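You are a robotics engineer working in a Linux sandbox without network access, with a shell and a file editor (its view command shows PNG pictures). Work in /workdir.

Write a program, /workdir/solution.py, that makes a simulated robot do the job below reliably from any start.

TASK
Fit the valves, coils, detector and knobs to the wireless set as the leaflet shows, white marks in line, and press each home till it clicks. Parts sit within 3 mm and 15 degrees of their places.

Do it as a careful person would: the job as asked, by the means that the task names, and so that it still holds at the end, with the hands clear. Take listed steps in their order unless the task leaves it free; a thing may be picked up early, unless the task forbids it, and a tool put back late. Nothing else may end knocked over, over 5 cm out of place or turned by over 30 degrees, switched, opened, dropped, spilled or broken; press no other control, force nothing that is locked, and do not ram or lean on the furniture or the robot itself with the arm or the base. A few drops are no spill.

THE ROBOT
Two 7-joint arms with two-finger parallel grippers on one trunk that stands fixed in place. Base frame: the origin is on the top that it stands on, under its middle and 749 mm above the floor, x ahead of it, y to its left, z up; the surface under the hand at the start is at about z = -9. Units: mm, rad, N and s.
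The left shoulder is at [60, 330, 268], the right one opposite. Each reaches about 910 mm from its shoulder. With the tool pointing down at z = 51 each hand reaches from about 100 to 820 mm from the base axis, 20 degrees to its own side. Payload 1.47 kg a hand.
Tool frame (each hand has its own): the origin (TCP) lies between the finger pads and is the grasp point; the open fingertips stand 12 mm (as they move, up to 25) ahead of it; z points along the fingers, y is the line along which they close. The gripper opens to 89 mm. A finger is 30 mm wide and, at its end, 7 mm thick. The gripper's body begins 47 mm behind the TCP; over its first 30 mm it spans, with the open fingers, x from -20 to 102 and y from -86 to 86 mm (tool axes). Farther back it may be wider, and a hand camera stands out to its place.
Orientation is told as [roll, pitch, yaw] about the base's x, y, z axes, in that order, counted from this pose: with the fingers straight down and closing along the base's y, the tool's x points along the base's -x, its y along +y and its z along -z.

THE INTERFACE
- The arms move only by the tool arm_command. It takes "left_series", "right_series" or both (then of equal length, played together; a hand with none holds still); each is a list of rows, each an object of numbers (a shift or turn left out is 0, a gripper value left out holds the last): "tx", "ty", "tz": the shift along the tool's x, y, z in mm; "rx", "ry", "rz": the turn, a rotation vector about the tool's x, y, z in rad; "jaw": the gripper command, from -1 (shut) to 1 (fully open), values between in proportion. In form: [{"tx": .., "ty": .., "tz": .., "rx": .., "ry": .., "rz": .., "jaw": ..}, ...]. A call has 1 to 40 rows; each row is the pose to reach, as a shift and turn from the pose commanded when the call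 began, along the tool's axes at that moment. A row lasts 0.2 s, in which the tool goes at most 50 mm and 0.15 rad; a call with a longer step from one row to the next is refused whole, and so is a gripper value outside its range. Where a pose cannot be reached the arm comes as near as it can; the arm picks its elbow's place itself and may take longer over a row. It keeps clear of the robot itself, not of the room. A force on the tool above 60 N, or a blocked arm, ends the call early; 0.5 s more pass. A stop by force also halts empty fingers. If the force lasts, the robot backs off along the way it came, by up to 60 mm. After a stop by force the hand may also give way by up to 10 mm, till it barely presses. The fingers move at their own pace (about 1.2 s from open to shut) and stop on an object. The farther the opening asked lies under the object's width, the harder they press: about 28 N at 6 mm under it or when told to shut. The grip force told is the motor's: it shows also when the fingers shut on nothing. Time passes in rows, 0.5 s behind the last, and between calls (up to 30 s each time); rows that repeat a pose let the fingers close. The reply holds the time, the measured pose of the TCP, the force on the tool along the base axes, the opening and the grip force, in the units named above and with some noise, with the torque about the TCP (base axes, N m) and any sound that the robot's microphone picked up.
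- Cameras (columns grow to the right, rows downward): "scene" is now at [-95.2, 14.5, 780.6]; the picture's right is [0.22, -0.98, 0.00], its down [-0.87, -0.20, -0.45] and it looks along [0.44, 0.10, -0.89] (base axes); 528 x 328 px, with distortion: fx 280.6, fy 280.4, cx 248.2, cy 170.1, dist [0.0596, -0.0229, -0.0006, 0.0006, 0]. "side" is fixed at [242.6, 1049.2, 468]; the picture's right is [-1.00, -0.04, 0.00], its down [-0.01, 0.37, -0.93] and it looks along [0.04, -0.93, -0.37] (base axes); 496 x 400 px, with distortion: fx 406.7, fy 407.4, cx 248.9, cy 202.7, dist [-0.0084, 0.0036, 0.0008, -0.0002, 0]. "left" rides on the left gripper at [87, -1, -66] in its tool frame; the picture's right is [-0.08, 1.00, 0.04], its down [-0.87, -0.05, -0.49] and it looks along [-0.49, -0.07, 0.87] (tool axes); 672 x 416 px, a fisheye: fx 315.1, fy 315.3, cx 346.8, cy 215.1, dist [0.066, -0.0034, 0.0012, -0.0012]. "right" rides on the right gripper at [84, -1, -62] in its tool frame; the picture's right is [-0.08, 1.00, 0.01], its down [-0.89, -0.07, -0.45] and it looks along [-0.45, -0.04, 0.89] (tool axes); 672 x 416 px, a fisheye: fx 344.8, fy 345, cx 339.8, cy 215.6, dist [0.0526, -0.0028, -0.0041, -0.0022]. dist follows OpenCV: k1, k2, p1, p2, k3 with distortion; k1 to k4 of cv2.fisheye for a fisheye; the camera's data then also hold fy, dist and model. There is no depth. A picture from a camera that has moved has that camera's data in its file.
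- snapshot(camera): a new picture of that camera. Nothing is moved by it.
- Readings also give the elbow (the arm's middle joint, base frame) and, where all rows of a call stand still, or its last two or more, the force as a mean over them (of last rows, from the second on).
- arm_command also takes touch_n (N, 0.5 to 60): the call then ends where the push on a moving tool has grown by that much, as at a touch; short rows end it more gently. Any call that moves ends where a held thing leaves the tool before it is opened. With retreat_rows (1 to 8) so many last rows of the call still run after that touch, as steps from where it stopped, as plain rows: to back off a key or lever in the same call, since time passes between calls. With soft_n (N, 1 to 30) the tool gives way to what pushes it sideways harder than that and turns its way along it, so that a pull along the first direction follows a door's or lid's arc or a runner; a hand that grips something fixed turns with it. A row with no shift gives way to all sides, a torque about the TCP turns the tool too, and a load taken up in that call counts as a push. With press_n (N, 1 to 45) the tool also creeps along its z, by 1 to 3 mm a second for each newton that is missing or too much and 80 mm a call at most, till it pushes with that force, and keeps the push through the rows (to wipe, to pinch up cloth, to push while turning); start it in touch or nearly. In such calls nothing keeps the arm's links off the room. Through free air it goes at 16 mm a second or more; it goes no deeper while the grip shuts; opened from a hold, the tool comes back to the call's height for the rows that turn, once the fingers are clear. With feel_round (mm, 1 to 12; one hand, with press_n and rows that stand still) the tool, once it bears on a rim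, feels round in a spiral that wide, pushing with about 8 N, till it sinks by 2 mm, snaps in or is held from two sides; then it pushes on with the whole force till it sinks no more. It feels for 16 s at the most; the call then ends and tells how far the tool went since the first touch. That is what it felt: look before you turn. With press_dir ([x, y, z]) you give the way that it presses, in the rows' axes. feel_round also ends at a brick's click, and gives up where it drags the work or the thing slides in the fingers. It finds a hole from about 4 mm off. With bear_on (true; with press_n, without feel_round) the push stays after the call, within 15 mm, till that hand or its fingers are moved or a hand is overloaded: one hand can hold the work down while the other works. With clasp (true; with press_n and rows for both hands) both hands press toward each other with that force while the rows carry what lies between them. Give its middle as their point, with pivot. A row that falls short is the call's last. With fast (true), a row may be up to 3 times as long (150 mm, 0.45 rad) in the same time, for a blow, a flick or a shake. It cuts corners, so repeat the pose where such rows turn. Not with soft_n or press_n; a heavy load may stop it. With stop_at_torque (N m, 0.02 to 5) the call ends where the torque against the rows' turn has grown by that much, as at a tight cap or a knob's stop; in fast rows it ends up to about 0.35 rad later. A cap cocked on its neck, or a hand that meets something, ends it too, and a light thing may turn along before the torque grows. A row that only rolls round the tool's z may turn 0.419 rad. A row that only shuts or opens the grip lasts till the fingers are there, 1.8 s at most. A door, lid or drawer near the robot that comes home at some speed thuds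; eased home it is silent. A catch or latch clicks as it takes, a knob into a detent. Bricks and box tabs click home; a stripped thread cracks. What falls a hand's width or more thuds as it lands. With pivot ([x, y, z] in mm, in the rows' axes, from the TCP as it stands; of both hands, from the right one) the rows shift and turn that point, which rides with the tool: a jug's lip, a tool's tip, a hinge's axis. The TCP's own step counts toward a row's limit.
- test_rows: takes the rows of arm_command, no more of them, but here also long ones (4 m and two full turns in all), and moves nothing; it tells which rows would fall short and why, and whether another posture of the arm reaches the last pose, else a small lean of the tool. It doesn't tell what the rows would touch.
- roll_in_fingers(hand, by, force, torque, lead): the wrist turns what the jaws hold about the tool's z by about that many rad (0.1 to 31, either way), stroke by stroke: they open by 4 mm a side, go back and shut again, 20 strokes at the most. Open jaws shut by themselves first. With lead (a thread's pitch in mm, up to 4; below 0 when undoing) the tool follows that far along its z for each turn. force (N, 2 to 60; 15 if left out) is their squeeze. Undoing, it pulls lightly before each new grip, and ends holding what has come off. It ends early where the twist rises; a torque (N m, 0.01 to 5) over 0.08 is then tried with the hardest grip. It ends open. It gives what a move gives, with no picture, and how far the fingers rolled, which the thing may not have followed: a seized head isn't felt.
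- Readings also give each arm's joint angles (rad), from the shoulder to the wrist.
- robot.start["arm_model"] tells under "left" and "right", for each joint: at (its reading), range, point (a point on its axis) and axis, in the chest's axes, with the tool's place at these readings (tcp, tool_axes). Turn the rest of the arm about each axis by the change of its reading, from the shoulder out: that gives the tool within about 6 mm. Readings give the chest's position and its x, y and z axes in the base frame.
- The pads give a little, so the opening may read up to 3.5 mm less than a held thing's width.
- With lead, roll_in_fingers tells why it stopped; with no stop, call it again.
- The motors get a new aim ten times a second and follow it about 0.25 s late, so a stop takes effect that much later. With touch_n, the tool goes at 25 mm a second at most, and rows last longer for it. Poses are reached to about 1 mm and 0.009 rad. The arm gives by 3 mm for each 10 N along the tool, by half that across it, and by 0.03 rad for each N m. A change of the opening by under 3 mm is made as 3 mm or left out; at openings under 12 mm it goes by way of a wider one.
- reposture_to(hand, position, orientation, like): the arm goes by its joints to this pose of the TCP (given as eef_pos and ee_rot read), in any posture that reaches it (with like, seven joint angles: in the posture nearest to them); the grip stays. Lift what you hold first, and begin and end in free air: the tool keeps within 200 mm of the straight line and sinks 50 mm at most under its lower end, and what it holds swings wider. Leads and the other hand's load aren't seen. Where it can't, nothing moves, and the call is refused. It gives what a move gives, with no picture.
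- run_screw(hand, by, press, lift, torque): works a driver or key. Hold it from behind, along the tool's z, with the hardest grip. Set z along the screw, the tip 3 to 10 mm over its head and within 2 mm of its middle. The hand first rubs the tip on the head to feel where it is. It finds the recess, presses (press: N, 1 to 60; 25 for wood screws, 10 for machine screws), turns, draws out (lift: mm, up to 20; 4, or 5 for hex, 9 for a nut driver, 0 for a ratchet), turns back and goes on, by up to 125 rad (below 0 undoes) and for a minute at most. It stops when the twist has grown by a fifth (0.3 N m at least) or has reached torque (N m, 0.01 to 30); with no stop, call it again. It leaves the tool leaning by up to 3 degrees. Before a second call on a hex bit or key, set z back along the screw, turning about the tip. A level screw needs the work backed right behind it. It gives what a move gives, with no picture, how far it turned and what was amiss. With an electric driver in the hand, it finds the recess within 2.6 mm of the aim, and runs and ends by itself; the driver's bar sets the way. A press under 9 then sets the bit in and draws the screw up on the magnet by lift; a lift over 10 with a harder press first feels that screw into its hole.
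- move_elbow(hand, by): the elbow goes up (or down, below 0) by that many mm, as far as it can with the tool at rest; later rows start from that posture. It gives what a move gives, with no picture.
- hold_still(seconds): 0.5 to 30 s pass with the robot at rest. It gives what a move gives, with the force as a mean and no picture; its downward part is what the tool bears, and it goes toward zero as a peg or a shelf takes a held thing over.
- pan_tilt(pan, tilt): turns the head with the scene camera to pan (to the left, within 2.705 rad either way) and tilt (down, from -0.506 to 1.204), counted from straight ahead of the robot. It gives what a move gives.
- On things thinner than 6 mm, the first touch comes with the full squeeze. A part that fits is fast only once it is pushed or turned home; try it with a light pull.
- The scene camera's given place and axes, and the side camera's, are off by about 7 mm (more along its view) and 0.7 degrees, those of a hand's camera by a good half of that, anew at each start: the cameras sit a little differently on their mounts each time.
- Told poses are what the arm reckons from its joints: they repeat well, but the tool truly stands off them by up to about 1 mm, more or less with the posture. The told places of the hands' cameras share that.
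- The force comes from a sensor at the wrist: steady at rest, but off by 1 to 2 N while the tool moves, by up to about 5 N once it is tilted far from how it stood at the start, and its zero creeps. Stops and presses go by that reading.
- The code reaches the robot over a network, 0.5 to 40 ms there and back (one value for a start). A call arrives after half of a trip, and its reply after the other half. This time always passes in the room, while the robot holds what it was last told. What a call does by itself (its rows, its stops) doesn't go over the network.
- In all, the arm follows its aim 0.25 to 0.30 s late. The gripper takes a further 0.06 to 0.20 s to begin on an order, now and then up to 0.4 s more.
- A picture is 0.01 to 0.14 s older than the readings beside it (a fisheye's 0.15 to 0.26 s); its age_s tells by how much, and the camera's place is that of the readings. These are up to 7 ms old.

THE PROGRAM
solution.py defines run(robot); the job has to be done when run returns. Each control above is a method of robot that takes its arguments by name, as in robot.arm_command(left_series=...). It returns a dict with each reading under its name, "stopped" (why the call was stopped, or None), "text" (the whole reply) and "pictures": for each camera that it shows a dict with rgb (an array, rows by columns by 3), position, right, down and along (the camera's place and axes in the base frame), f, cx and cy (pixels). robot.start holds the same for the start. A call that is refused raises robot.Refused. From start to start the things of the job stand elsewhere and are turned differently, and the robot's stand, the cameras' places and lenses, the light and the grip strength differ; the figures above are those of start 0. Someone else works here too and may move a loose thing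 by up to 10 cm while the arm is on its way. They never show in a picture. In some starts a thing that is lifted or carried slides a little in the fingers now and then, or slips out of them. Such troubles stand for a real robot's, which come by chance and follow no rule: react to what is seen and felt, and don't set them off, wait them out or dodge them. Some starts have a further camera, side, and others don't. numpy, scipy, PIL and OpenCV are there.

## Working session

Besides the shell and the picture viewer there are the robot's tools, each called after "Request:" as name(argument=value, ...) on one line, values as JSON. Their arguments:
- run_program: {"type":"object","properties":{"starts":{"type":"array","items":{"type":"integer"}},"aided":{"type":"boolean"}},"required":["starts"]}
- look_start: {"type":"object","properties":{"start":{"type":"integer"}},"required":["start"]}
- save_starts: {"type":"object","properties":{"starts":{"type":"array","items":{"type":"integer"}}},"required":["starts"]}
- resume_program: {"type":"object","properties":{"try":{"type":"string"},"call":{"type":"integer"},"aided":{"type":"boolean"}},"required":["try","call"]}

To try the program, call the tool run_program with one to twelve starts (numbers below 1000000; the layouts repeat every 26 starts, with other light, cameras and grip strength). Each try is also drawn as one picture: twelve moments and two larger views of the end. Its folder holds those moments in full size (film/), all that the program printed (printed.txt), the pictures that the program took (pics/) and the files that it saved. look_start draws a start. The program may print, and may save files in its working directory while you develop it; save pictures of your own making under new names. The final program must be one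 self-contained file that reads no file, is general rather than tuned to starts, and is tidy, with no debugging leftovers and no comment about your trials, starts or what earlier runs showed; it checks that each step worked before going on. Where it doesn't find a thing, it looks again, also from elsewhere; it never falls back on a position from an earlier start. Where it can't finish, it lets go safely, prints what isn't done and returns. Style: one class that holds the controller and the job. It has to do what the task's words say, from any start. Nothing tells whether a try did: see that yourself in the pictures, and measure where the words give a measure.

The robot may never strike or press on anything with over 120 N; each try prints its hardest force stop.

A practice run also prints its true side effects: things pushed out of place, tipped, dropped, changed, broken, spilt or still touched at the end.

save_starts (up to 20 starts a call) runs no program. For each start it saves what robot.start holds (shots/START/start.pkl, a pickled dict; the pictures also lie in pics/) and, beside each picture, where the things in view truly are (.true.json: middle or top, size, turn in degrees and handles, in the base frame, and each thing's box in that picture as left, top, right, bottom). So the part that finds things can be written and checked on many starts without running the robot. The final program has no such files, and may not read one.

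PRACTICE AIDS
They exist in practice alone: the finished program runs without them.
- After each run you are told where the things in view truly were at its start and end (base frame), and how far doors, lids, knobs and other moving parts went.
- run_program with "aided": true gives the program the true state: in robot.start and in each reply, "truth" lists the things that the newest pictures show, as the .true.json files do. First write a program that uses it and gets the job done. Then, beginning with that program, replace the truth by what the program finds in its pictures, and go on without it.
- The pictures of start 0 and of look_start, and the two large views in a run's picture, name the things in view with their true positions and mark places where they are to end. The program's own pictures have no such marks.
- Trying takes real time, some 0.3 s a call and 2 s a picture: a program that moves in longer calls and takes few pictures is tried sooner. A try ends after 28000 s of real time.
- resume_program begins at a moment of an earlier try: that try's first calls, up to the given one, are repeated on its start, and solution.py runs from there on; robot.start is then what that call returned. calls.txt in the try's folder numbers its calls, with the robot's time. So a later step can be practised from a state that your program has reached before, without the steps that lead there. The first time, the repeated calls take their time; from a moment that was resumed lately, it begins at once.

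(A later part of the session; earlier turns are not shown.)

```bash
cd /workdir; cat src/e_motion.py src/g_plan.py
```

```text
class WirelessSetJob:
    """The controller and the job. A step that fails raises RuntimeError."""

    def __init__(self, robot):
        self.robot = robot
        self.reading = robot.start
        self.arms = {hand: make_arm(robot.start, hand) for hand in HANDS}
        self.aim = {hand: self.tool(hand) for hand in HANDS}
        self.told_mount = {hand: inverse(self.tool(hand)) @ camera_pose(self.picture(hand))
                           for hand in HANDS}
        self.mount = dict(self.told_mount)
        self.random = np.random.default_rng(1)
        self.table = -5.0
        self.scale = 1.0
        self.deck = self.top = self.plan = None
        self.mishaps = []
        self.furniture = []
        self.parts = []
        self.views = []
        self.held = None

    # ------------------------------------------------------------ readings and calls

    def tool(self, hand):
        pose = shift(self.reading[hand + "_eef_pos"])
        pose[:3, :3] = Rotation.from_euler("xyz", self.reading[hand + "_ee_rot"]).as_matrix()
        return pose @ FINGERS_DOWN

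    def posture(self, hand):
        return np.array(self.reading[hand + "_joint angles"])

    def opening(self, hand):
        return float(np.clip(self.reading[hand + "_gripper_width"], 0, FULL_OPENING))

    def picture(self, camera):
        return self.robot.snapshot(camera=camera)["pictures"][camera]

    def force(self, hand):
        return np.array(self.reading.get(hand + "_mean force", self.reading[hand + "_contact_force"]))

    def call(self, control, **arguments):
        """Uses a control, keeps its readings and listens; returns why it stopped early, if it did."""
        self.reading = getattr(self.robot, control)(**arguments)
        hands = np.array([self.tool(hand) for hand in HANDS])
        for sound in self.reading.get("heard", "").split(", "):
            home = sound in ("snap", "click")
            parts = [part for part in self.parts if part.fitted != home]
            if parts and (home or sound == "pop"):
                min(parts, key=lambda part: norm((self.deck @ part.seat - hands)[:, :2, 3]).min()).fitted = home
        return self.reading["stopped"]

    def series(self, hand, poses):
        change = inverse(self.aim[hand]) @ poses
        rows = np.c_[change[:, :3, 3], rotation_of(change)].tolist()
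        return {hand + "_series": [dict(zip(("tx", "ty", "tz", "rx", "ry", "rz"), row)) for row in rows]}

    def follow(self, hand, poses, **options):
        """Leads the tool through some poses; returns why it stopped early, if it did."""
        stopped = self.call("arm_command", **self.series(hand, poses), **options)
        distance, angle = apart(self.tool(hand), poses[-1])
        strayed = max(distance, 100 * angle) > 3 + 1.2 * norm(self.force(hand))
        self.aim[hand] = self.tool(hand) if stopped or strayed or "press_n" in options else poses[-1]
        return stopped

    def move(self, hand, pose, step=40.0, rest=0, **options):
        """Moves the tool along a straight line and lets it rest there for so many rows."""
        change = inverse(self.aim[hand]) @ pose
        way, rotation = change[:3, 3], rotation_of(change)
        count = int(min(max(norm(way) / step, norm(rotation) / 0.12), 34)) + 1
        done = np.minimum(np.arange(1, count + rest + 1) / count, 1)[:, None]
        return self.follow(hand, self.aim[hand] @ shift(done * way) @ turn(done * rotation), **options)

    def rise(self, hand, height, **options):
        return self.move(hand, shift(height * Z) @ self.aim[hand], **options)

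    def set_jaw(self, hand, opening):
        jaw = float(np.clip(2 * opening / FULL_OPENING - 1, -1, 1))
        if self.call("arm_command", **{hand + "_series": [{"jaw": jaw}] * 2}):
            self.aim[hand] = self.tool(hand)

    # ------------------------------------------------------------ keeping clear

    def obstacles(self, hand, without=None):
        """All that this hand has to keep clear of while the other arm is parked."""
        other = OTHER[hand]
        places = forward(self.arms[other], PARKED[None])[1][0]
        found = trunk_obstacles(self.arms, self.reading["head pan, tilt"][0], berth=22)
        found.append(obstacle(other, capsule(places[1] - 60 * Z, places[3], 140)))
        found += self.furniture
        return found + [obstacle(part.name, apply(part.pose, part.hull)) for part in self.parts
                        if part.pose is not None and part is not without]

    def hand_cost(self, poses, balls, obstacles, margin=1.0):
        middles = apply(poses, balls[:, :3])
        cost = crowding(middles, balls[:, 3], balls[:, 4], obstacles, margin)
        lowest = (middles[..., 2] - 1.1 * balls[:, 3]).min(1)
        return np.where(lowest < self.table + margin, np.inf, cost)

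    def link_cost(self, hand, postures, obstacles, margin=1.0):
        """A cost for how near the links come to things; infinite where they would touch."""
        middles, radii, comfort = link_balls(*forward(self.arms[hand], postures)[1:])
        cost = crowding(middles, radii, comfort, [thing for thing in obstacles if thing.name != hand], margin)
        return np.where((middles[..., 2] - radii).min(1) < self.table + 10, np.inf, cost)

    def posture_cost(self, hand, postures):
        """A cost for awkward postures; infinite where the arm would meet itself or reach backward."""
        arm = self.arms[hand]
        tool, places, axes = forward(arm, postures)
        middles, radii, _ = link_balls(places, axes)
        wrist, camera = places[:, 5], (tool @ self.mount[hand])[:, None, :3, 3]
        from_column = norm((wrist - arm.points[0])[:, :2])
        room = np.minimum(postures - arm.limits[0], arm.limits[1] - postures)
        cost = 2 * (np.clip(1 - room / 0.2, 0, 1) ** 2).sum(1)
        cost += 3 * np.clip([-0.7, 0.9, 0.4] - postures[:, 1::2], 0, 0.8).sum(1)
        cost += 0.3 * postures[:, 2] ** 2 + 0.1 * postures[:, 4] ** 2
        cost += np.clip([170 - from_column, 50 - wrist[:, 0]], 0, None).sum(0) / 20
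        for failed_hand, failed in self.mishaps:
            cost += 3 * (failed_hand == hand) * np.exp(-(norm(postures - failed) / 0.5) ** 2)
        cramped = (from_column < 125) | (wrist[:, 0] < -20) | (postures[:, 3] > 2.95)
        return np.where(cramped | ((norm(middles - camera) - radii).min(1) < 25), np.inf, cost)

    def arm_cost(self, hand, postures, obstacles, margin=1.0):
        return self.link_cost(hand, postures, obstacles, margin) + self.posture_cost(hand, postures)

    def reach(self, hand, poses, balls, obstacles, above=0.0, margin=1.0):
        """For each pose a cost, and the posture that high above it from which to go down."""
        cost = self.hand_cost(poses, balls, obstacles, margin)
        postures = np.zeros((len(poses), 7))
        free = np.flatnonzero(np.isfinite(cost))
        if len(free):
            arm, tries = self.arms[hand], 3
            low = np.repeat(poses[free], tries, 0)
            found, good = solve_arm(arm, low, stock_seeds(arm, poses[free], tries), 10, 6)
            extra = np.where(good, self.arm_cost(hand, found, obstacles, margin), np.inf)
            best = extra.reshape(-1, tries).argmin(1) + tries * np.arange(len(free))
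            found, extra = found[best], extra[best]
            if above:
                high = shift(above * Z) @ poses[free]
                found, good = solve_arm(arm, high, found, 4)
                extra = np.maximum(extra, self.arm_cost(hand, found, obstacles, margin))
                extra[~good | np.isinf(self.hand_cost(high, balls, obstacles, margin))] = np.inf
            cost[free] += extra
            postures[free] = found
        return cost, postures

    def balls_for(self, hand, part):
        """The gripper as it closes on a part or lets it go."""
        return hand_balls(part.width + 2 * PLAY, part.width, self.mount[hand])

    def balls_now(self, hand):
        """The gripper as it is now, with what it holds."""
        balls = hand_balls(self.opening(hand), self.opening(hand), self.mount[hand])
        if self.held and self.held.hand == hand:
            load = apply(self.held.grip, self.held.part.hull)
            balls = np.r_[balls, np.c_[load, np.tile([0, 5], (len(load), 1))]]
        return balls

    # ------------------------------------------------------------ travelling

    def way_is_free(self, hand, a, b, balls, obstacles, least):
        """Whether the arm keeps so far clear between two postures, and farther away from its ends."""
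        postures = np.linspace(a, b, int(max(abs(b - a) * [40, 40, 30, 30, 20, 20, 8])) + 3)
        poses = forward(self.arms[hand], postures)[0]
        gone = norm(postures[:, None] - [a, b]).min(1)
        margin = np.minimum(least + 70 * gone, 38)
        return (poses[:, 2, 3].max() < 580 and poses[:, 0, 3].min() > poses[[0, -1], 0, 3].min(initial=0) - 30
                and np.isfinite(self.hand_cost(poses, balls, obstacles, margin)).all()
                and np.isfinite(self.link_cost(hand, postures, obstacles, margin / 2)).all()
                and np.isfinite(self.posture_cost(hand, postures))[gone > 0.2].all())

    def ladder(self, hand, posture, balls, obstacles):
        """A posture and those straight above it, as far as the tool is free to rise."""
        arm, rungs = self.arms[hand], [posture]
        pose = forward(arm, posture[None])[0]
        while len(rungs) < 8 and pose[0, 2, 3] < 480:
            pose = shift(RUNG * Z) @ pose
            found, good = solve_arm(arm, pose, rungs[-1:], 5)
            cost = self.hand_cost(pose, balls, obstacles, -2) + self.link_cost(hand, found, obstacles, 0)
            if not good[0] or np.isinf(cost[0]):
                break
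            rungs.append(found[0])
        return rungs

    def routes(self, hand, goal):
        """Yields free routes to a posture, each as a height to rise and postures to pass."""
        arm, balls, obstacles = self.arms[hand], self.balls_now(hand), self.obstacles(hand)
        ladders = [self.ladder(hand, end, balls, obstacles) for end in (self.posture(hand), goal)]
        for least in 14, 0:
            trees = [[(RUNG * i, [rung]) for i, rung in enumerate(ladder)] for ladder in ladders]
            for (rise, a), (_, b) in sorted(itertools.product(*trees), key=lambda pair: pair[0][0] + pair[1][0]):
                if self.way_is_free(hand, a[0], b[0], balls, obstacles, least):
                    yield rise, b
            for spread in np.linspace(0.03, 0.5, 300):
                (rise, a), (drop, b) = (tree[self.random.integers(len(tree))] for tree in trees)
                via = a[-1] + self.random.random() * (b[-1] - a[-1])
                via[1:6] += self.random.random() * (PARKED - via)[1:6]
                via = np.clip(via + self.random.normal(0, spread, 7), *(arm.limits + [[0.1], [-0.1]]))
                if (not self.way_is_free(hand, via, via, balls, obstacles, 30)
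                        or self.posture_cost(hand, via[None])[0] > 2 + 10 * spread):
                    continue
                from_a, from_b = (self.way_is_free(hand, end[-1], via, balls, obstacles, least) for end in (a, b))
                if from_a and from_b:
                    yield rise, a[1:] + [via] + b[::-1]
                trees[0] += [(rise, a + [via])] * bool(from_a and len(a) < 10 * spread)
                trees[1] += [(drop, b + [via])] * bool(from_b and len(b) < 10 * spread)

    def glide(self, hand, goal):
        """Leads the tool along the way that it takes when the joints go evenly to a posture."""
        start = self.posture(hand)
        poses = forward(self.arms[hand], np.linspace(start, goal, int(abs(goal - start).sum() / 0.04) + 2))[0]
        for stretch in np.array_split(poses, len(poses) // 40 + 1):
            if "short by" in self.robot.test_rows(**self.series(hand, stretch))["text"]:
                return None
            stopped = self.follow(hand, stretch)
            if stopped:
                return stopped
        return None

    def swing(self, hand, goal):
        """Goes to a posture in hops in which the tool goes nearly straight; tells if it got there."""
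        postures = np.linspace(self.posture(hand), goal, 13)
        poses = forward(self.arms[hand], postures)[0]
        path = poses[:, :3, 3]
        bulge = norm(path - np.linspace(path[0], path[-1], 13)).max()
        if bulge > 110 or path[:, 2].min() < path[[0, -1], 2].min() - 30:
            if not self.swing(hand, postures[6]):
                return False
        try:
            stopped = self.call("reposture_to", hand=hand, position=path[-1].tolist(), like=goal.tolist(),
                                orientation=roll_pitch_yaw(poses[-1] @ FINGERS_DOWN).tolist())
        except self.robot.Refused:
            stopped = self.glide(hand, goal)
        self.aim[hand] = self.tool(hand)
        if stopped:
            raise RuntimeError(f"the {hand} arm {stopped}")
        return apart(self.tool(hand), poses[-1], 100 * X)[0] < 10

    def travel(self, hand, goal):
        """Brings an arm to a posture through free air."""
        if abs(goal - PARKED)[:6].max() > 0:
            self.park(OTHER[hand])
        pose = forward(self.arms[hand], goal[None])[0][0]
        for failures in range(4):
            height, postures = next(itertools.islice(self.routes(hand, goal), 2 * failures, None), (0, []))
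            if not postures:
                break
            if height:
                self.rise(hand, height)
            if all(self.swing(hand, posture) for posture in postures):
                if postures[-1] is not goal:
                    self.move(hand, pose, step=25)
                if apart(self.tool(hand), pose)[0] < 8:
                    return
                break
        self.mishaps.append((hand, goal))
        raise RuntimeError(f"the {hand} arm finds no way to its goal")

    def park(self, hand):
        now = self.posture(hand)
        if abs(now - PARKED)[:6].max() > 0.35:
            self.travel(hand, np.r_[PARKED[:6], np.clip(now[6], -2.8, 2.8)])

    def viewpoints(self, hand, target, ways, distance, rolls=circle(8)):
        """Costs and postures for seeing a target along each way, the picture turned by each roll."""
        ways, downs = np.repeat(unit(ways), len(rolls), 0), np.tile(heading(rolls), (len(ways), 1))
        cameras = frame(downs, ways, target - distance * ways) @ turn(deg(-8) * X)
        cost, postures = self.reach(hand, cameras @ inverse(self.mount[hand]), self.balls_now(hand),
                                    self.obstacles(hand), margin=15)
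        for thing in self.obstacles(hand):
            if distance_to(thing.faces, target) > 5:
                cost[hidden_by(thing.faces, target, cameras[:, :3, 3])] = np.inf
        return cost + 0.4 * abs(postures - self.posture(hand)).max(1), postures


    # ------------------------------------------------------------ planning a transfer

    def grip_costs(self, hand, part, poses, grips, above):
        """Costs and postures (poses by grips) for holding a part at each pose by each grip."""
        tools = (poses[:, None] @ grips).reshape(-1, 4, 4)
        balls = self.balls_for(hand, part)
        cost, postures = np.full(len(tools), np.inf), np.zeros((len(tools), 7))
        level = (abs(tools[:, 2, 1]) < 0.52) & (tools[:, 2, 2] < 0.1)
        cost[level], postures[level] = self.reach(hand, tools[level], balls, self.obstacles(hand, part), above, 1.5)
        cost += 12 * tools[:, 2, 1] ** 2
        return cost.reshape(len(poses), len(grips)), postures.reshape(len(poses), len(grips), 7)

    def seats(self, part):
        """The poses in which a part is rightly fitted."""
        count = 1 if part.marked else 4 if part.kind == "knob" else 2
        return self.deck @ part.seat @ turn(np.outer(circle(count), Z))

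    def seat_costs(self, hand, part, grips):
        """As grip_costs, for pressing a part home: best from straight above, with its mark in view."""
        cost, postures = self.grip_costs(hand, part, self.seats(part), grips, part.entry + LIFT)
        cost += 3.3 * np.clip(np.arccos(np.clip(-grips[:, 2, 2], -1, 1)) - 0.15, 0, 2)
        if part.kind == "valve":
            cost += 1.5 * (1 + grips[:, 1, 0])
        return cost, postures

    def room(self, part, points):
        """How far points lie from the table's edge and from everything but the part."""
        gaps = [distance_to(thing.faces, points) for thing in self.obstacles("left", part)]
        return np.min(gaps + [-40 - distance_to(self.top, points[..., :2])], 0)

    def free_spots(self, part, count=12):
        """Bare places on the table, near the part and its seat but spread out, and their costs."""
        known = np.concatenate([thing.points for thing in self.obstacles("left") if thing.low[2] < 30])
        places = self.plan.points[::8, ::8].reshape(-1, 3)
        mottled = np.uint8(~self.plan.seen | (norm(self.plan.tones) > 0.25))
        bare = cv2.distanceTransform(1 - mottled, cv2.DIST_L2, 3)[::8, ::8].ravel() * self.plan.pitch
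        among = 50 - distance_to(faces_of(known[:, :2]), places[:, :2])
        room = np.min([bare, among, self.room(part, places)], 0)
        detour = norm(places - part.pose[:3, 3]) + norm(places - self.seats(part)[0, :3, 3])
        cramped = np.clip([110 - room, 0.6 * (260 - places[:, 0])], 0, None).sum(0)
        cost = np.where(room > 45, detour / 500 + cramped / 40, np.inf)
        spots, left = [], cost.copy()
        while len(spots) < count and np.isfinite(left.min()):
            spots.append(left.argmin())
            left[norm(places - places[spots[-1]]) < 90] = np.inf
        return places[spots] * (1, 1, 0) + self.table * Z, cost[spots]

    def onward_costs(self, part, poses):
        """For poses in which a part rests alike, roughly the cost of bringing it from each to its seat."""
        onward, tools = np.full(len(poses), 18.0), poses[0] @ part.grips.poses
        lying = poses[0, 2, 2] < 0.9
        for hand in HANDS:
            clear = self.hand_cost(tools, self.balls_for(hand, part), [], 1.5) == 0
            fitting = clear & (abs(tools[:, 2, 1]) < 0.14)
            grips = part.grips.poses[fitting]
            seating = 11 + 5 * np.maximum(grips[:, 2, 2], -0.7)
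            if not (part.marked and lying):
                seating = np.minimum(seating + 4, self.seat_costs(hand, part, grips)[0].min(0))
            seating += part.grips.cost[fitting]
            few = varied(grips, seating)
            taking = self.grip_costs(hand, part, poses, grips[few], LIFT)[0]
            onward = np.minimum(onward, (taking + seating[few]).min(1, initial=np.inf))
        return onward

    def stopovers(self, part):
        """For each way to rest, poses in which to put a part down and the costs of going on from them."""
        spots, spot_cost = self.free_spots(part)
        for rest in (poses[0] for poses in part.rests if apply(poses[0], part.hull)[:, 2].min() < 1):
            goals = (shift(spots)[:, None] @ turn(np.outer(circle(8), Z)) @ rest).reshape(-1, 4, 4)
            onward = self.onward_costs(part, goals).reshape(-1, 8)
            if part.marked and rest[2, 2] > 0.9:
                onward[:] = onward.mean(1, keepdims=True)
            yield goals, (onward + spot_cost[:, None]).ravel() + 2 + 3 * part.moves

    def holds_on(self, part):
        """For each hand, the grips by which it can take a part (or holds it), their costs and postures."""
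        if self.held:
            hand = self.held.hand
            return [(hand, inverse(self.held.grip)[None], np.zeros(1), self.posture(hand)[None])]
        found = []
        for hand in HANDS:
            (cost,), (postures,) = self.grip_costs(hand, part, part.pose[None], part.grips.poses, LIFT)
            good = np.isfinite(cost)
            if good.any():
                found.append((hand, part.grips.poses[good], (cost + part.grips.cost)[good], postures[good]))
        return found

    def plan_transfer(self, part):
        """The best way to bring a part to its seat, or else to a spot from which that can be done."""
        def consider(hand, grips, taking, starts, goals, cost, postures, final):
            cost = cost + taking + 0.1 * abs(postures - starts).max(2)
            if cost.size:
                goal, grip = np.unravel_index(cost.argmin(), cost.shape)
                plans.append(Record(cost=cost.min(), hand=hand, grip=grips[grip], over_part=starts[grip],
                                    goal=goals[goal], over_goal=postures[goal, grip], final=final))
                plans[-1].dbg = round(np.degrees(np.arccos(-grips[grip][2, 2].clip(-1, 1)))), round(float(taking[grip]), 1)  # DEV

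        holds, plans = self.holds_on(part), [Record(cost=np.inf)]
        if stands(part) or not part.marked:
            for hold in holds:
                cost, postures = self.seat_costs(hold[0], part, hold[1])
                consider(*hold, self.seats(part), cost + 3 * max(part.misses - 1, 0) ** 2, postures, True)
        if holds and min(plan.cost for plan in plans) > 6:
            for (goals, onward), (hand, grips, taking, starts) in itertools.product(self.stopovers(part), holds):
                tools = goals[0] @ grips
                taking = taking + self.hand_cost(tools, self.balls_for(hand, part), [], 1.5)
                taking += 6 * np.clip(tools[:, 2, 2] + 0.7, 0, 1) ** 2
                few = varied(grips, taking)
                cost, postures = self.grip_costs(hand, part, goals, grips[few], LIFT)
                consider(hand, grips[few], taking[few], starts[few], goals, cost + onward[:, None], postures, False)
        return min(plans, key=lambda plan: plan.cost)
```

```bash
cd /workdir/dev; cat proxy.py x_run.py ed.py; echo ------; cat data.py; echo -----; cat tdrop.py; cat lg.sh sm.sh
```

```text
import pickle as _pk, time as _tm, sys as _sys, builtins as _bi, traceback as _tb
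np.set_printoptions(precision=2,suppress=True,linewidth=200)
_log=open('log.txt','w')
def print(*a): _bi.print(*a,file=_log,flush=True)
def say(*a): _bi.print(*a); print(*a)
class Proxy:
    def __init__(s,r,verbose=True):
        s._r=r; s.start=r.start; s.Refused=r.Refused; s._f=open('calls.pk','wb'); s.n=0; s.v=verbose; s.truth={}; s._put('start',{},r.start); s._cpu=_tm.process_time(); s.t0=_tm.time()
    def _put(s,n,kw,r):
        if isinstance(r,dict):
            if r.get('pictures'): s.last_truth=r.get('truth') or []
            for t in r.get('truth') or []:
                k=t['name']
                if k=='tuning knob' and k in s.truth and np.linalg.norm(np.subtract(s.truth[k]['centre'],t['centre']))>25: k+='2'
                s.truth[k]=t
            r=dict(r); r['pictures']={c:dict(p,rgb=cv2.imencode('.png',p['rgb'])[1]) for c,p in r.get('pictures',{}).items()}
        _pk.dump((n,kw,r),s._f); s._f.flush()
    def __getattr__(s,n):
        def f(**kw):
            cpu=_tm.process_time()-s._cpu; s.n+=1
            names=[x.name for x in _tb.extract_stack()]; names=names[len(names)-names[::-1].index('run'):]
            who='/'.join([x for x in names if x not in('call','f','picture')][-3:])
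            try: r=getattr(s._r,n)(**kw)
            except s.Refused as e:
                s._put(n,kw,str(e)); print(f'  #{s.n} {who} REFUSED {e}'); s._cpu=_tm.process_time(); raise
            s._put(n,kw,r)
            h=kw.get('hand') or ('left' if 'left_series' in kw else 'right' if 'right_series' in kw else s.__dict__.get('h','left')); s.h=h
            o={k:v for k,v in kw.items() if not k.endswith('series') and k not in('hand','position','orientation','like','press_dir')}
            if n=='test_rows':
                if 'short' in r['text']: print(f'  #{s.n} {who}',r['text'][:300])
            elif n=='snapshot': print(f'  #{s.n} {who} snap {kw["camera"]}'+(f' cpu {cpu:.1f}' if cpu>.5 else ''))
            elif s.v:
                ex=[l for l in r['text'].splitlines() if not l.startswith(('left_','right_','time_s','chest','head pan','left joints','right joints'))]
                print(f"  #{s.n} {who} {h[0]} t{r['time_s']} p{r[h+'_eef_pos']} F{r[h+'_contact_force']} w{r[h+'_gripper_width']} g{r[h+'_gripper_force']} {o or ''} {' | '.join(ex)[:300]}"+(f' cpu {cpu:.1f}' if cpu>.5 else ''))
            s._cpu=_tm.process_time()
            return r
        return f
_dump=open('dump.pk','wb')
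def dump(tag,view,part,*a): _pk.dump((tag,_P.n,view.hand,view.tool,view.camera,part.name,*a),_dump); _dump.flush()
def keep(job,part):
    st={k:v for k,v in job.__dict__.items() if k in('aim','mount','told_mount','table','scale','deck','top','mishaps','furniture')}
    st['reading']={k:v for k,v in job.reading.items() if k not in('pictures','truth')}
    st['parts']=[dict(pose=p.pose,fitted=p.fitted,moves=p.moves,misses=p.misses) for p in job.parts]
    _pk.dump(('keep',_P.n,[p is part for p in job.parts].index(True),st),_dump); _dump.flush()
def off(part,pose):
    T=[t for k,t in _P.truth.items() if k.startswith(part.name)]
    if not T: return ''
    m=apply(pose,part.middle); t=min(T,key=lambda t:norm(m-t['centre']))
    return f"OFF {m-t['centre']} yaw {(np.degrees(np.arctan2(pose[1,0],pose[0,0]))-t['yaw']+180)%360-180:.1f} tilt {t.get('tilt')}"
def run(robot):
    global _P
    _P=Proxy(robot); j=WirelessSetJob(_P)
    try: j.run()
    except Exception: say(_tb.format_exc()[-900:])
    say('real',round(_tm.time()-_P.t0),'cpu',round(_tm.process_time()))
import glob
def sub(a,b,count=1):
    hits=[f for f in glob.glob('/workdir/src/*.py') if a in open(f).read()]
    n=sum(open(f).read().count(a) for f in hits)
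    assert n==count or (count==0 and n),(n,a)
    for f in hits: s=open(f).read(); open(f,'w').write(s.replace(a,b))
def swap(name,text):
    """replace a whole def (function or method) by text"""
    import re
    ind='    ' if text.startswith('    ') or name.startswith('.') else ''; name=name.lstrip('.')
    for f in glob.glob('/workdir/src/*.py'):
        s=open(f).read(); m=re.search(r'^%sdef %s\(.*?(?=\n+(?:^%s\S|^\S|\Z))'%(ind,name,ind),s,re.S|re.M)
        if m:
            rest=s[m.end():]
            open(f,'w').write(s[:m.start()]+(text.rstrip('\n')+rest if text else rest.lstrip('\n'))); return
    raise KeyError(name)
------
import pickle,glob,sys,time,os
from core import *
from mont import mont
np.set_printoptions(precision=2,suppress=True,linewidth=200)
SURVEYS=sorted(glob.glob('/workdir/runs/009_*')+glob.glob('/workdir/runs/010_*'),key=lambda r:r[-3:])
def calls(run):
    f=open(run+'/calls.pk','rb')
    while True:
        try: yield pickle.load(f)
        except Exception: return
def tool_of(r,h):
    P=shift(r[h+'_eef_pos']); P[:3,:3]=Rotation.from_euler('xyz',r[h+'_ee_rot']).as_matrix(); return P@FINGERS_DOWN
def load(run):
    V=[];T={};mount={}
    for i,(n,kw,r) in enumerate(calls(run)):
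        if n=='tag': V[-1].tag=r; continue
        if not isinstance(r,dict): continue
        if n=='start': start=r
        for t in r.get('truth') or []:
            k=t['name']
            if k=='tuning knob' and k in T and norm(np.subtract(T[k]['centre'],t['centre']))>25: k+='2'
            T[k]=t
        if 'left_eef_pos' in r: last=r
        if n=='snapshot' and kw['camera'] in HANDS:
            h=kw['camera']; p=dict(r['pictures'][h]); p['rgb']=cv2.imdecode(p['rgb'],1); t=tool_of(last,h)
            mount.setdefault(h,inverse(t)@camera_pose(p))
            v=make_view(p,h,camera_pose(p)@inverse(mount[h]),last[h+'_gripper_width'],mount[h]); v.tag=None; v.n=i; v.reading=last; V.append(v)
    return Record(views=V,truth=T,mount=mount,start=start)
def untone(t,gain=1):
    return np.clip(np.exp(t@np.linalg.inv(TONE_AXES).T)*gain-10,0,255).astype(np.uint8)[...,::-1]
def true_pose(t): return shift(t['centre'])@turn(deg(t['yaw'])*Z)@turn(deg(t['tilt'])*X)
def true_deck(T):
    t=T['wireless set']; s=t['size'][0]/350
    return shift([*t['centre'][:2],t['foot_top_z'][0]+66.3*s])@turn(deg(t['yaw'])*Z),s
def overlay(v,items,z=2,crop=True,obstacles=(),reach=3):
    im=cv2.resize(np.clip(v.rgb,0,255).astype(np.uint8)[...,::-1],None,fx=z,fy=z,interpolation=cv2.INTER_CUBIC); U=[]
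    for model,pose in items:
        e=edges(v,model,pose,reach,obstacles); u=project(v,e.points); U.append(u)
        for p,g,c in zip(u,e.gaps,e.clear): cv2.circle(im,tuple(np.round((p+.5)*z-.5).astype(int)),1,(0,255,0) if c>.5 and abs(g)<1.2 else (0,0,255),-1)
    U=np.concatenate(U[:1] if crop==1 else U)
    if crop and len(U):
        lo=np.maximum(U.min(0)-25,0).astype(int)*z; hi=(U.max(0)+25).astype(int)*z; im=im[lo[1]:hi[1],lo[0]:hi[0]]
    return im
def loadcal(run):
    D=load(run); D.mounts,D.deck,D.scale,D.top=pickle.load(open(run+'/cal.pk','rb'))
    for v in D.views: v.camera=v.tool@D.mounts[v.hand]
    D.survey=[v for v in D.views if v.tag=='survey']; even_out(D.survey); D.table=D.deck[2,3]-DECK_HEIGHT*D.scale
    return D
from multiprocessing import Pool
cv2.setNumThreads(1)
def offline_job(D):
    st=dict(D.start); R=Record(start=st,snapshot=lambda camera:st); j=WirelessSetJob(R); j.views=[v for v in D.views if v.tag=='survey']; return j
def cal_job(run,tags=(None,'survey','set')):
    D=load(run); j=offline_job(D); j.mount,j.deck,j.scale,j.top=pickle.load(open(run+'/cal.pk','rb')); j.table=j.deck[2,3]-DECK_HEIGHT*j.scale
    for v in D.views: v.camera=v.tool@j.mount[v.hand]
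    j.views=[v for v in D.views if v.tag in tags]; even_out(j.views); j.parts=make_parts(j.scale)
    if not os.path.exists(run+'/furn.pk'): pickle.dump(j.fixed_furniture(),open(run+'/furn.pk','wb'))
    j.furniture=pickle.load(open(run+'/furn.pk','rb'))
    return D,j
import core; core.say=print; core.dump=core.keep=core.off=lambda *a:None
def true_parts(D,j):
    for p,k in zip(j.parts,['tuning knob','tuning knob2']+[p.name for p in j.parts[2:]]):
        p.pose=true_pose(D.truth[k])@shift(-p.middle); p.pose[2,3]+=j.table-apply(p.pose,p.hull)[:,2].min()
    j.furniture+=[obstacle('block',apply(true_pose(t),box(0,np.array(t['size'])))) for k,t in D.truth.items() if 'block' in k]
def dumps(run):
    f=open(run+'/dump.pk','rb')
    while True:
        try: yield pickle.load(f)
        except Exception: return
def rundir(s): return sorted(glob.glob(f'/workdir/runs/{s}' if '_' in str(s) else f'/workdir/runs/*_start{s}'))[-1]
def restore(run,n,at=None):
    """job as it was at the last keep before call n, with the readings of call `at` (default n)"""
    run=rundir(run); k=[d for d in dumps(run) if d[0]=='keep' and d[1]<=n][-1]; last=None
    for i,(nm,kw,r) in enumerate(calls(run)):
        if i==0: st=r
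        if isinstance(r,dict) and 'left_eef_pos' in r: last=r
        if i>=(at or n): break
    j=WirelessSetJob(Record(start=st,snapshot=lambda camera:st)); s=dict(k[3]); P=s.pop('parts'); j.__dict__.update(s); j.reading=last
    j.parts=make_parts(j.scale)
    for p,q in zip(j.parts,P): p.__dict__.update(q)
    return j,j.parts[k[2]]
def view_at(run,n,j):
    for i,(nm,kw,r) in enumerate(calls(rundir(run))):
        if isinstance(r,dict) and 'left_eef_pos' in r: last=r
        if i==n:
            h=kw['camera']; p=dict(r['pictures'][h]); p['rgb']=cv2.imdecode(p['rgb'],1)
            v=make_view(p,h,camera_pose(p)@inverse(j.told_mount[h]),last[h+'_gripper_width'],j.mount[h]); v.truth=r.get('truth'); return v
def nearest(j,hand,q,b=None):
    a=j.arms[hand]; b=j.balls_now(hand) if b is None else b; T,pl,ax=forward(a,np.array(q)[None]); m,r,_=link_balls(pl,ax)
    M=np.r_[apply(T[0],b[:,:3]),m[0]]; R=np.r_[b[:,3],r]; o=[]
    for t in j.obstacles(hand):
        d=distance_to(t.faces,M)-R
        if t.name==hand: d[-4:]=999
        o.append((round(float(d.min())),t.name,int(d.argmin())-len(b)))
    return sorted(o)[:3]
def survey_job(run):
    """job of a full run, with its survey views"""
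    n=[d for d in dumps(rundir(run)) if d[0]=='keep'][0][1]; j,p=restore(run,n); j.views=[]
    for i,(nm,kw,r) in enumerate(calls(rundir(run))):
        if isinstance(r,dict) and 'left_eef_pos' in r: last=r
        if i>=n: break
        if nm=='snapshot' and i>2:
            h=kw['camera']; p=dict(r['pictures'][h]); p['rgb']=cv2.imdecode(p['rgb'],1)
            j.views.append(make_view(p,h,camera_pose(p)@inverse(j.told_mount[h]),last[h+'_gripper_width'],j.mount[h]))
    even_out(j.views); return j
def plan_image(j):
    pl=plan_view(j.views,(-60,-700),(900,700),j.table+10,2)
    im=np.ascontiguousarray(untone(pl.tones+tone([150,150,150]))[::-1,::-1])
    def px(p): return tuple(int(v) for v in ((700-p[1])/2,(900-p[0])/2))
    for o in j.obstacles('left'): cv2.polylines(im,[cv2.convexHull(np.array([px(p) for p in o.points]))],True,(0,255,255),1)
    return im
-----
from data import *
def cases(run):
    r=run.split('/')[-1]; f=f'/tmp/drop_{r}.pk'
    if not os.path.exists(f):
        J=survey_job(r); J.find_all([],J.covers()); out=[]
        for d in dumps(run):
            if d[0]=='drop' and d[5] and len(d[4])>1:
                _,n,k,was,ns,t=d; V=[view_at(r,m,J) for m in ns]
                for v in V:
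                    px=project(v,J.plan.points[::3,::3]); bare=(J.plan.seen&(norm(J.plan.tones)<0.1))[::3,::3]&in_frame(v,px)&(sample(uncovered(v,J.furniture,3),px)>0.9)
                    if bare.any(): v.cast=np.median(tone(sample(v.rgb,px))[bare],0)
                out.append((r,n,k,was,V,t))
        pickle.dump(out,open(f,'wb'))
    return pickle.load(open(f,'rb'))
def one(run):
    o=[]
    for r,n,k,was,V,t in cases(run):
        if len(sys.argv)>1 and str(k) not in sys.argv[1]: continue
        j,p=restore(r,n); j.furniture=[f for f in j.furniture if f.name!='fallen']; near=np.r_[was[:2,3],j.deck[2,3]]
        if norm(near[:2]-t['centre'][:2])>140: continue
        t0=time.process_time()
        for floor in j.floors(): j.sightings(p,[floor_plan(V[:1],near-170,near+170,floor,2.5,j.covers())],V)
        R=sorted(getattr(p,'dbg2',[]),key=lambda x:-x[0]*x[1]); dist=lambda P:norm(apply(P,p.middle)-t['centre']); tilt=lambda P:np.degrees(np.arccos(P[2,2].clip(-1,1)))
        g=[x for x in R if dist(x[2])<8][:2]; b=[x for x in R if dist(x[2])>=8][:2]
        f=lambda L:' '.join(f'[{s:.2f}*{h:.2f} d{dist(P):.0f} t{tilt(P):.0f}]' for s,h,P in L)
        o.append((k,f"{r[-3:]}/{k} t{t['tilt']} {'D' if t['centre'][2]>55 else 'T'} G {f(g)} B {f(b)} {time.process_time()-t0:.0f}s"))
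    return o
if __name__=='__main__':
    for k,l in sorted(sum(Pool(2).map(one,sorted(glob.glob('/workdir/runs/016_*'))),[])): print(l)
#!/bin/bash
# usage: lg.sh run pattern before after [nth]
f=$(ls -d /workdir/runs/*_start$1 | tail -1)/log.txt
n=$(grep -n -E "$2" $f | sed -n "${5:-1}p" | cut -d: -f1)
sed -n "$((n-$3)),$((n+$4))p" $f | sed -E 's/stops so far: [0-9]+, the hardest at [0-9]+ N( \|)?//; s/np.float64\(([-0-9]*\.[0-9]{0,2})[^)]*\)/\1/g; s/\{.seconds.: 0.5\}//; s/\(the readings.*//; s/([0-9]\.[0-9]{2})[0-9]+/\1/g; s/the force on the tool changed by as much.*/TOUCH/' | cut -c1-${W:-230}
#!/bin/bash
f=$(ls -d /workdir/runs/*_start$1 | tail -1)/log.txt
grep -v "^  #" $f | sed -E 's/np.float64\(([-0-9]*\.[0-9]{0,2})[^)]*\)/\1/g; s/([0-9]\.[0-9]{2})[0-9]+/\1/g; s/  +/ /g'
```

```bash
cd /workdir; diff /tmp/src_before_deck/f_look.py src/f_look.py | head -120; diff /tmp/src_before_deck/b2_vision.py src/b2_vision.py | grep '^<'; cat dev/x_drop.py | head -80
```

```text
14c14
<         plan = self.table_plan(self.views, (0, -750), (950, 750), self.table, 5, above=70)
---
>         plan = floor_plan(self.views, (0, -750), (950, 750), next(self.floors()), 5, above=70)
31,33c31,37
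<     def sightings(self, thing, plans, covers, way=-Z):
<         """Where some plans and the views behind them show a thing, as (belief up to 1, pose)."""
<         guesses = [] if thing.pose is None else [(plans[0], 0.55, thing.pose)]
---
>     def sightings(self, thing, plans, close_views=()):
>         """Where some plans show a thing, as (belief up to 1, pose), checked in the best views of each spot."""
>         floor, covers = plans[0].floor, plans[0].covers
>         way = unit(plans[0].points.mean((0, 1)) - close_views[0].camera[:3, 3]) if close_views else -Z
>         guesses, found = [], []
>         if thing.pose is not None and -5 < apply(thing.pose, thing.hull)[:, 2].min() - floor.height < 35:
>             guesses.append((plans[0], 0.55, thing.pose))
35c39
<             poses = shift(plans[0].floor * Z) @ poses
---
>             poses = shift(floor.height * Z) @ poses
39d42
<         found = []
43,44c46,50
<             views = [plan.views[i] for i in best]
<             pose, share = settle(views, thing.model, pose, covers)
---
>             views = close_views or [plan.views[i] for i in best]
>             if close_views:
>                 pose, share = settle_askew(views, thing, pose, floor, covers)
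>             else:
>                 pose, share = settle(views, thing.model, pose, covers)
48a55
>                 thing.dbg2 = getattr(thing, 'dbg2', []) + [(score, share, pose)]  # DEV
51,64c58,62
<     def table_plan(self, views, low, high, floor, pitch, covers=(), above=15):
<         """A plan of what lies on a floor of that height, with the light on the table made even."""
<         plan = plan_view(views, low, high, floor + above, pitch, covers)
<         plan.floor, plan.layers = floor, None
<         plan.seen = (plan.worth.max(0) > 0.1) & (distance_to(self.top, plan.points[..., :2]) < 5)
<         tones = plan.tones
<         for slack in (0.4, 0.25, 0.15, 0.12):
<             bare = np.float32(plan.seen * np.exp(-norm(tones / (slack, 0.1, 0.1)) ** 2))[..., None]
<             sums = np.dstack([bare * plan.tones, bare])
<             for _ in range(3):
<                 sums = cv2.blur(sums, (int(80 / pitch) | 1,) * 2)
<             tones = plan.tones - sums[..., :3] / (sums[..., 3:] + 1e-4)
<         plan.tones = tones * plan.seen[..., None]
<         return plan
---
>     def floors(self):
>         """The table top and the deck: what a part may lie on."""
>         yield Record(height=self.table, sides=self.top, tone=np.zeros(3))
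>         sides = faces_of(apply(self.deck, self.scale * box(0, np.array([326, 156, 1])))[:, :2])
>         yield Record(height=self.deck[2, 3], sides=sides, tone=np.array(TONES["deck"]))
68c66
<         plans = [self.table_plan(self.views, (-60, -820), (1020, 820), self.table, pitch, covers, above)
---
>         plans = [floor_plan(self.views, (-60, -820), (1020, 820), next(self.floors()), pitch, covers, above)
71c69
<                  for belief, pose in self.sightings(thing, plans, covers)]
---
>                  for belief, pose in self.sightings(thing, plans)]
< def template(model, pose, pitch, way):
<     """A model and its shadow, seen along a way on the plane z = 0: tones and their weights."""
<         cv2.fillConvexPoly(canvas, cv2.convexHull(corners), (*TONES[material], 1))
<         tones, weight = template(model, pose, plan.pitch, way)
<     """Fits a thing that rests as in a pose, or else lies askew if the views plainly say so."""
<     level = fit(views, model, pose, (8, 8, 0.05, 5e-4, 5e-4, 0.3), (11, 7, 4, 3, 2), obstacles)
<     if not 0.2 < level[1] < 0.8:
<         return level
<     askew = fit(views, model, level[0], (4, 4, 3, 0.1, 0.1, 0.2), (7, 4, 3, 2), obstacles)
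<     sunk = apply(level[0], model[0].points)[:, 2].min() - apply(askew[0], np.concatenate([piece.points for piece in model]))[:, 2].min()
<     return askew if askew[1] > level[1] + 0.12 and sunk < 2 else level
def run(robot):
    global _P
    _P=Proxy(robot); j=WirelessSetJob(_P); j.take_stock(); rng=np.random.default_rng(int(abs(j.deck[0,3])*1000))
    for k,part in enumerate(j.parts):
        try:
            for _ in range(2):
                if not j.held: j.take(part)
            if not j.held: continue
            hand=j.held.hand; grips=inverse(j.held.grip)[None]
            for up in (rng.uniform(10,70),90,140):
                goals=shift(np.r_[rng.normal(0,rng.choice([2,15]),2),part.entry+up])@j.deck@part.seat@turn(np.outer(circle(8 if part.kind in('valve','knob') else 2),Z))
                cost,post=j.grip_costs(hand,part,goals,grips,1)
                if np.isfinite(cost.min()): j.travel(hand,post[cost.argmin(),0]); break
            was=j.tool(hand)@j.held.grip
            j.set_jaw(hand,part.width+14); j.held=None; j.call('hold_still',seconds=2); j.rise(hand,60); part.pose=None
            keep(j,part); near=np.r_[was[:2,3],j.deck[2,3]]; ns=[]
            for ways in (0.1*heading(circle(6))-Z,0.5*heading(deg([30,60,90]))-Z,0.5*heading(-deg([30,60,90]))-Z):
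                if j.look_at([hand],near,ways,250): ns.append(_P.n)
            T=[t for t in _P.last_truth if t['name']==part.name]
            t=min(T,key=lambda t:norm(near-t['centre'])) if T else None
            _pk.dump(('drop',_P.n,k,was,ns,t),_dump); _dump.flush()
            if t:
                j.furniture.append(obstacle('fallen',box(t['centre'],np.array([max(t['size'])]*2+[np.ptp(t['foot_top_z'])]))))
                print('DROP',part.name,round(up),np.subtract(t['centre'],near).round(),t['tilt'],t['foot_top_z'][0]-round(j.deck[2,3]))
            else: print('DROP',part.name,'gone')
        except RuntimeError as e:
            say('TROUBLE',part.name,e); j.back_off()
            if j.held: return
```

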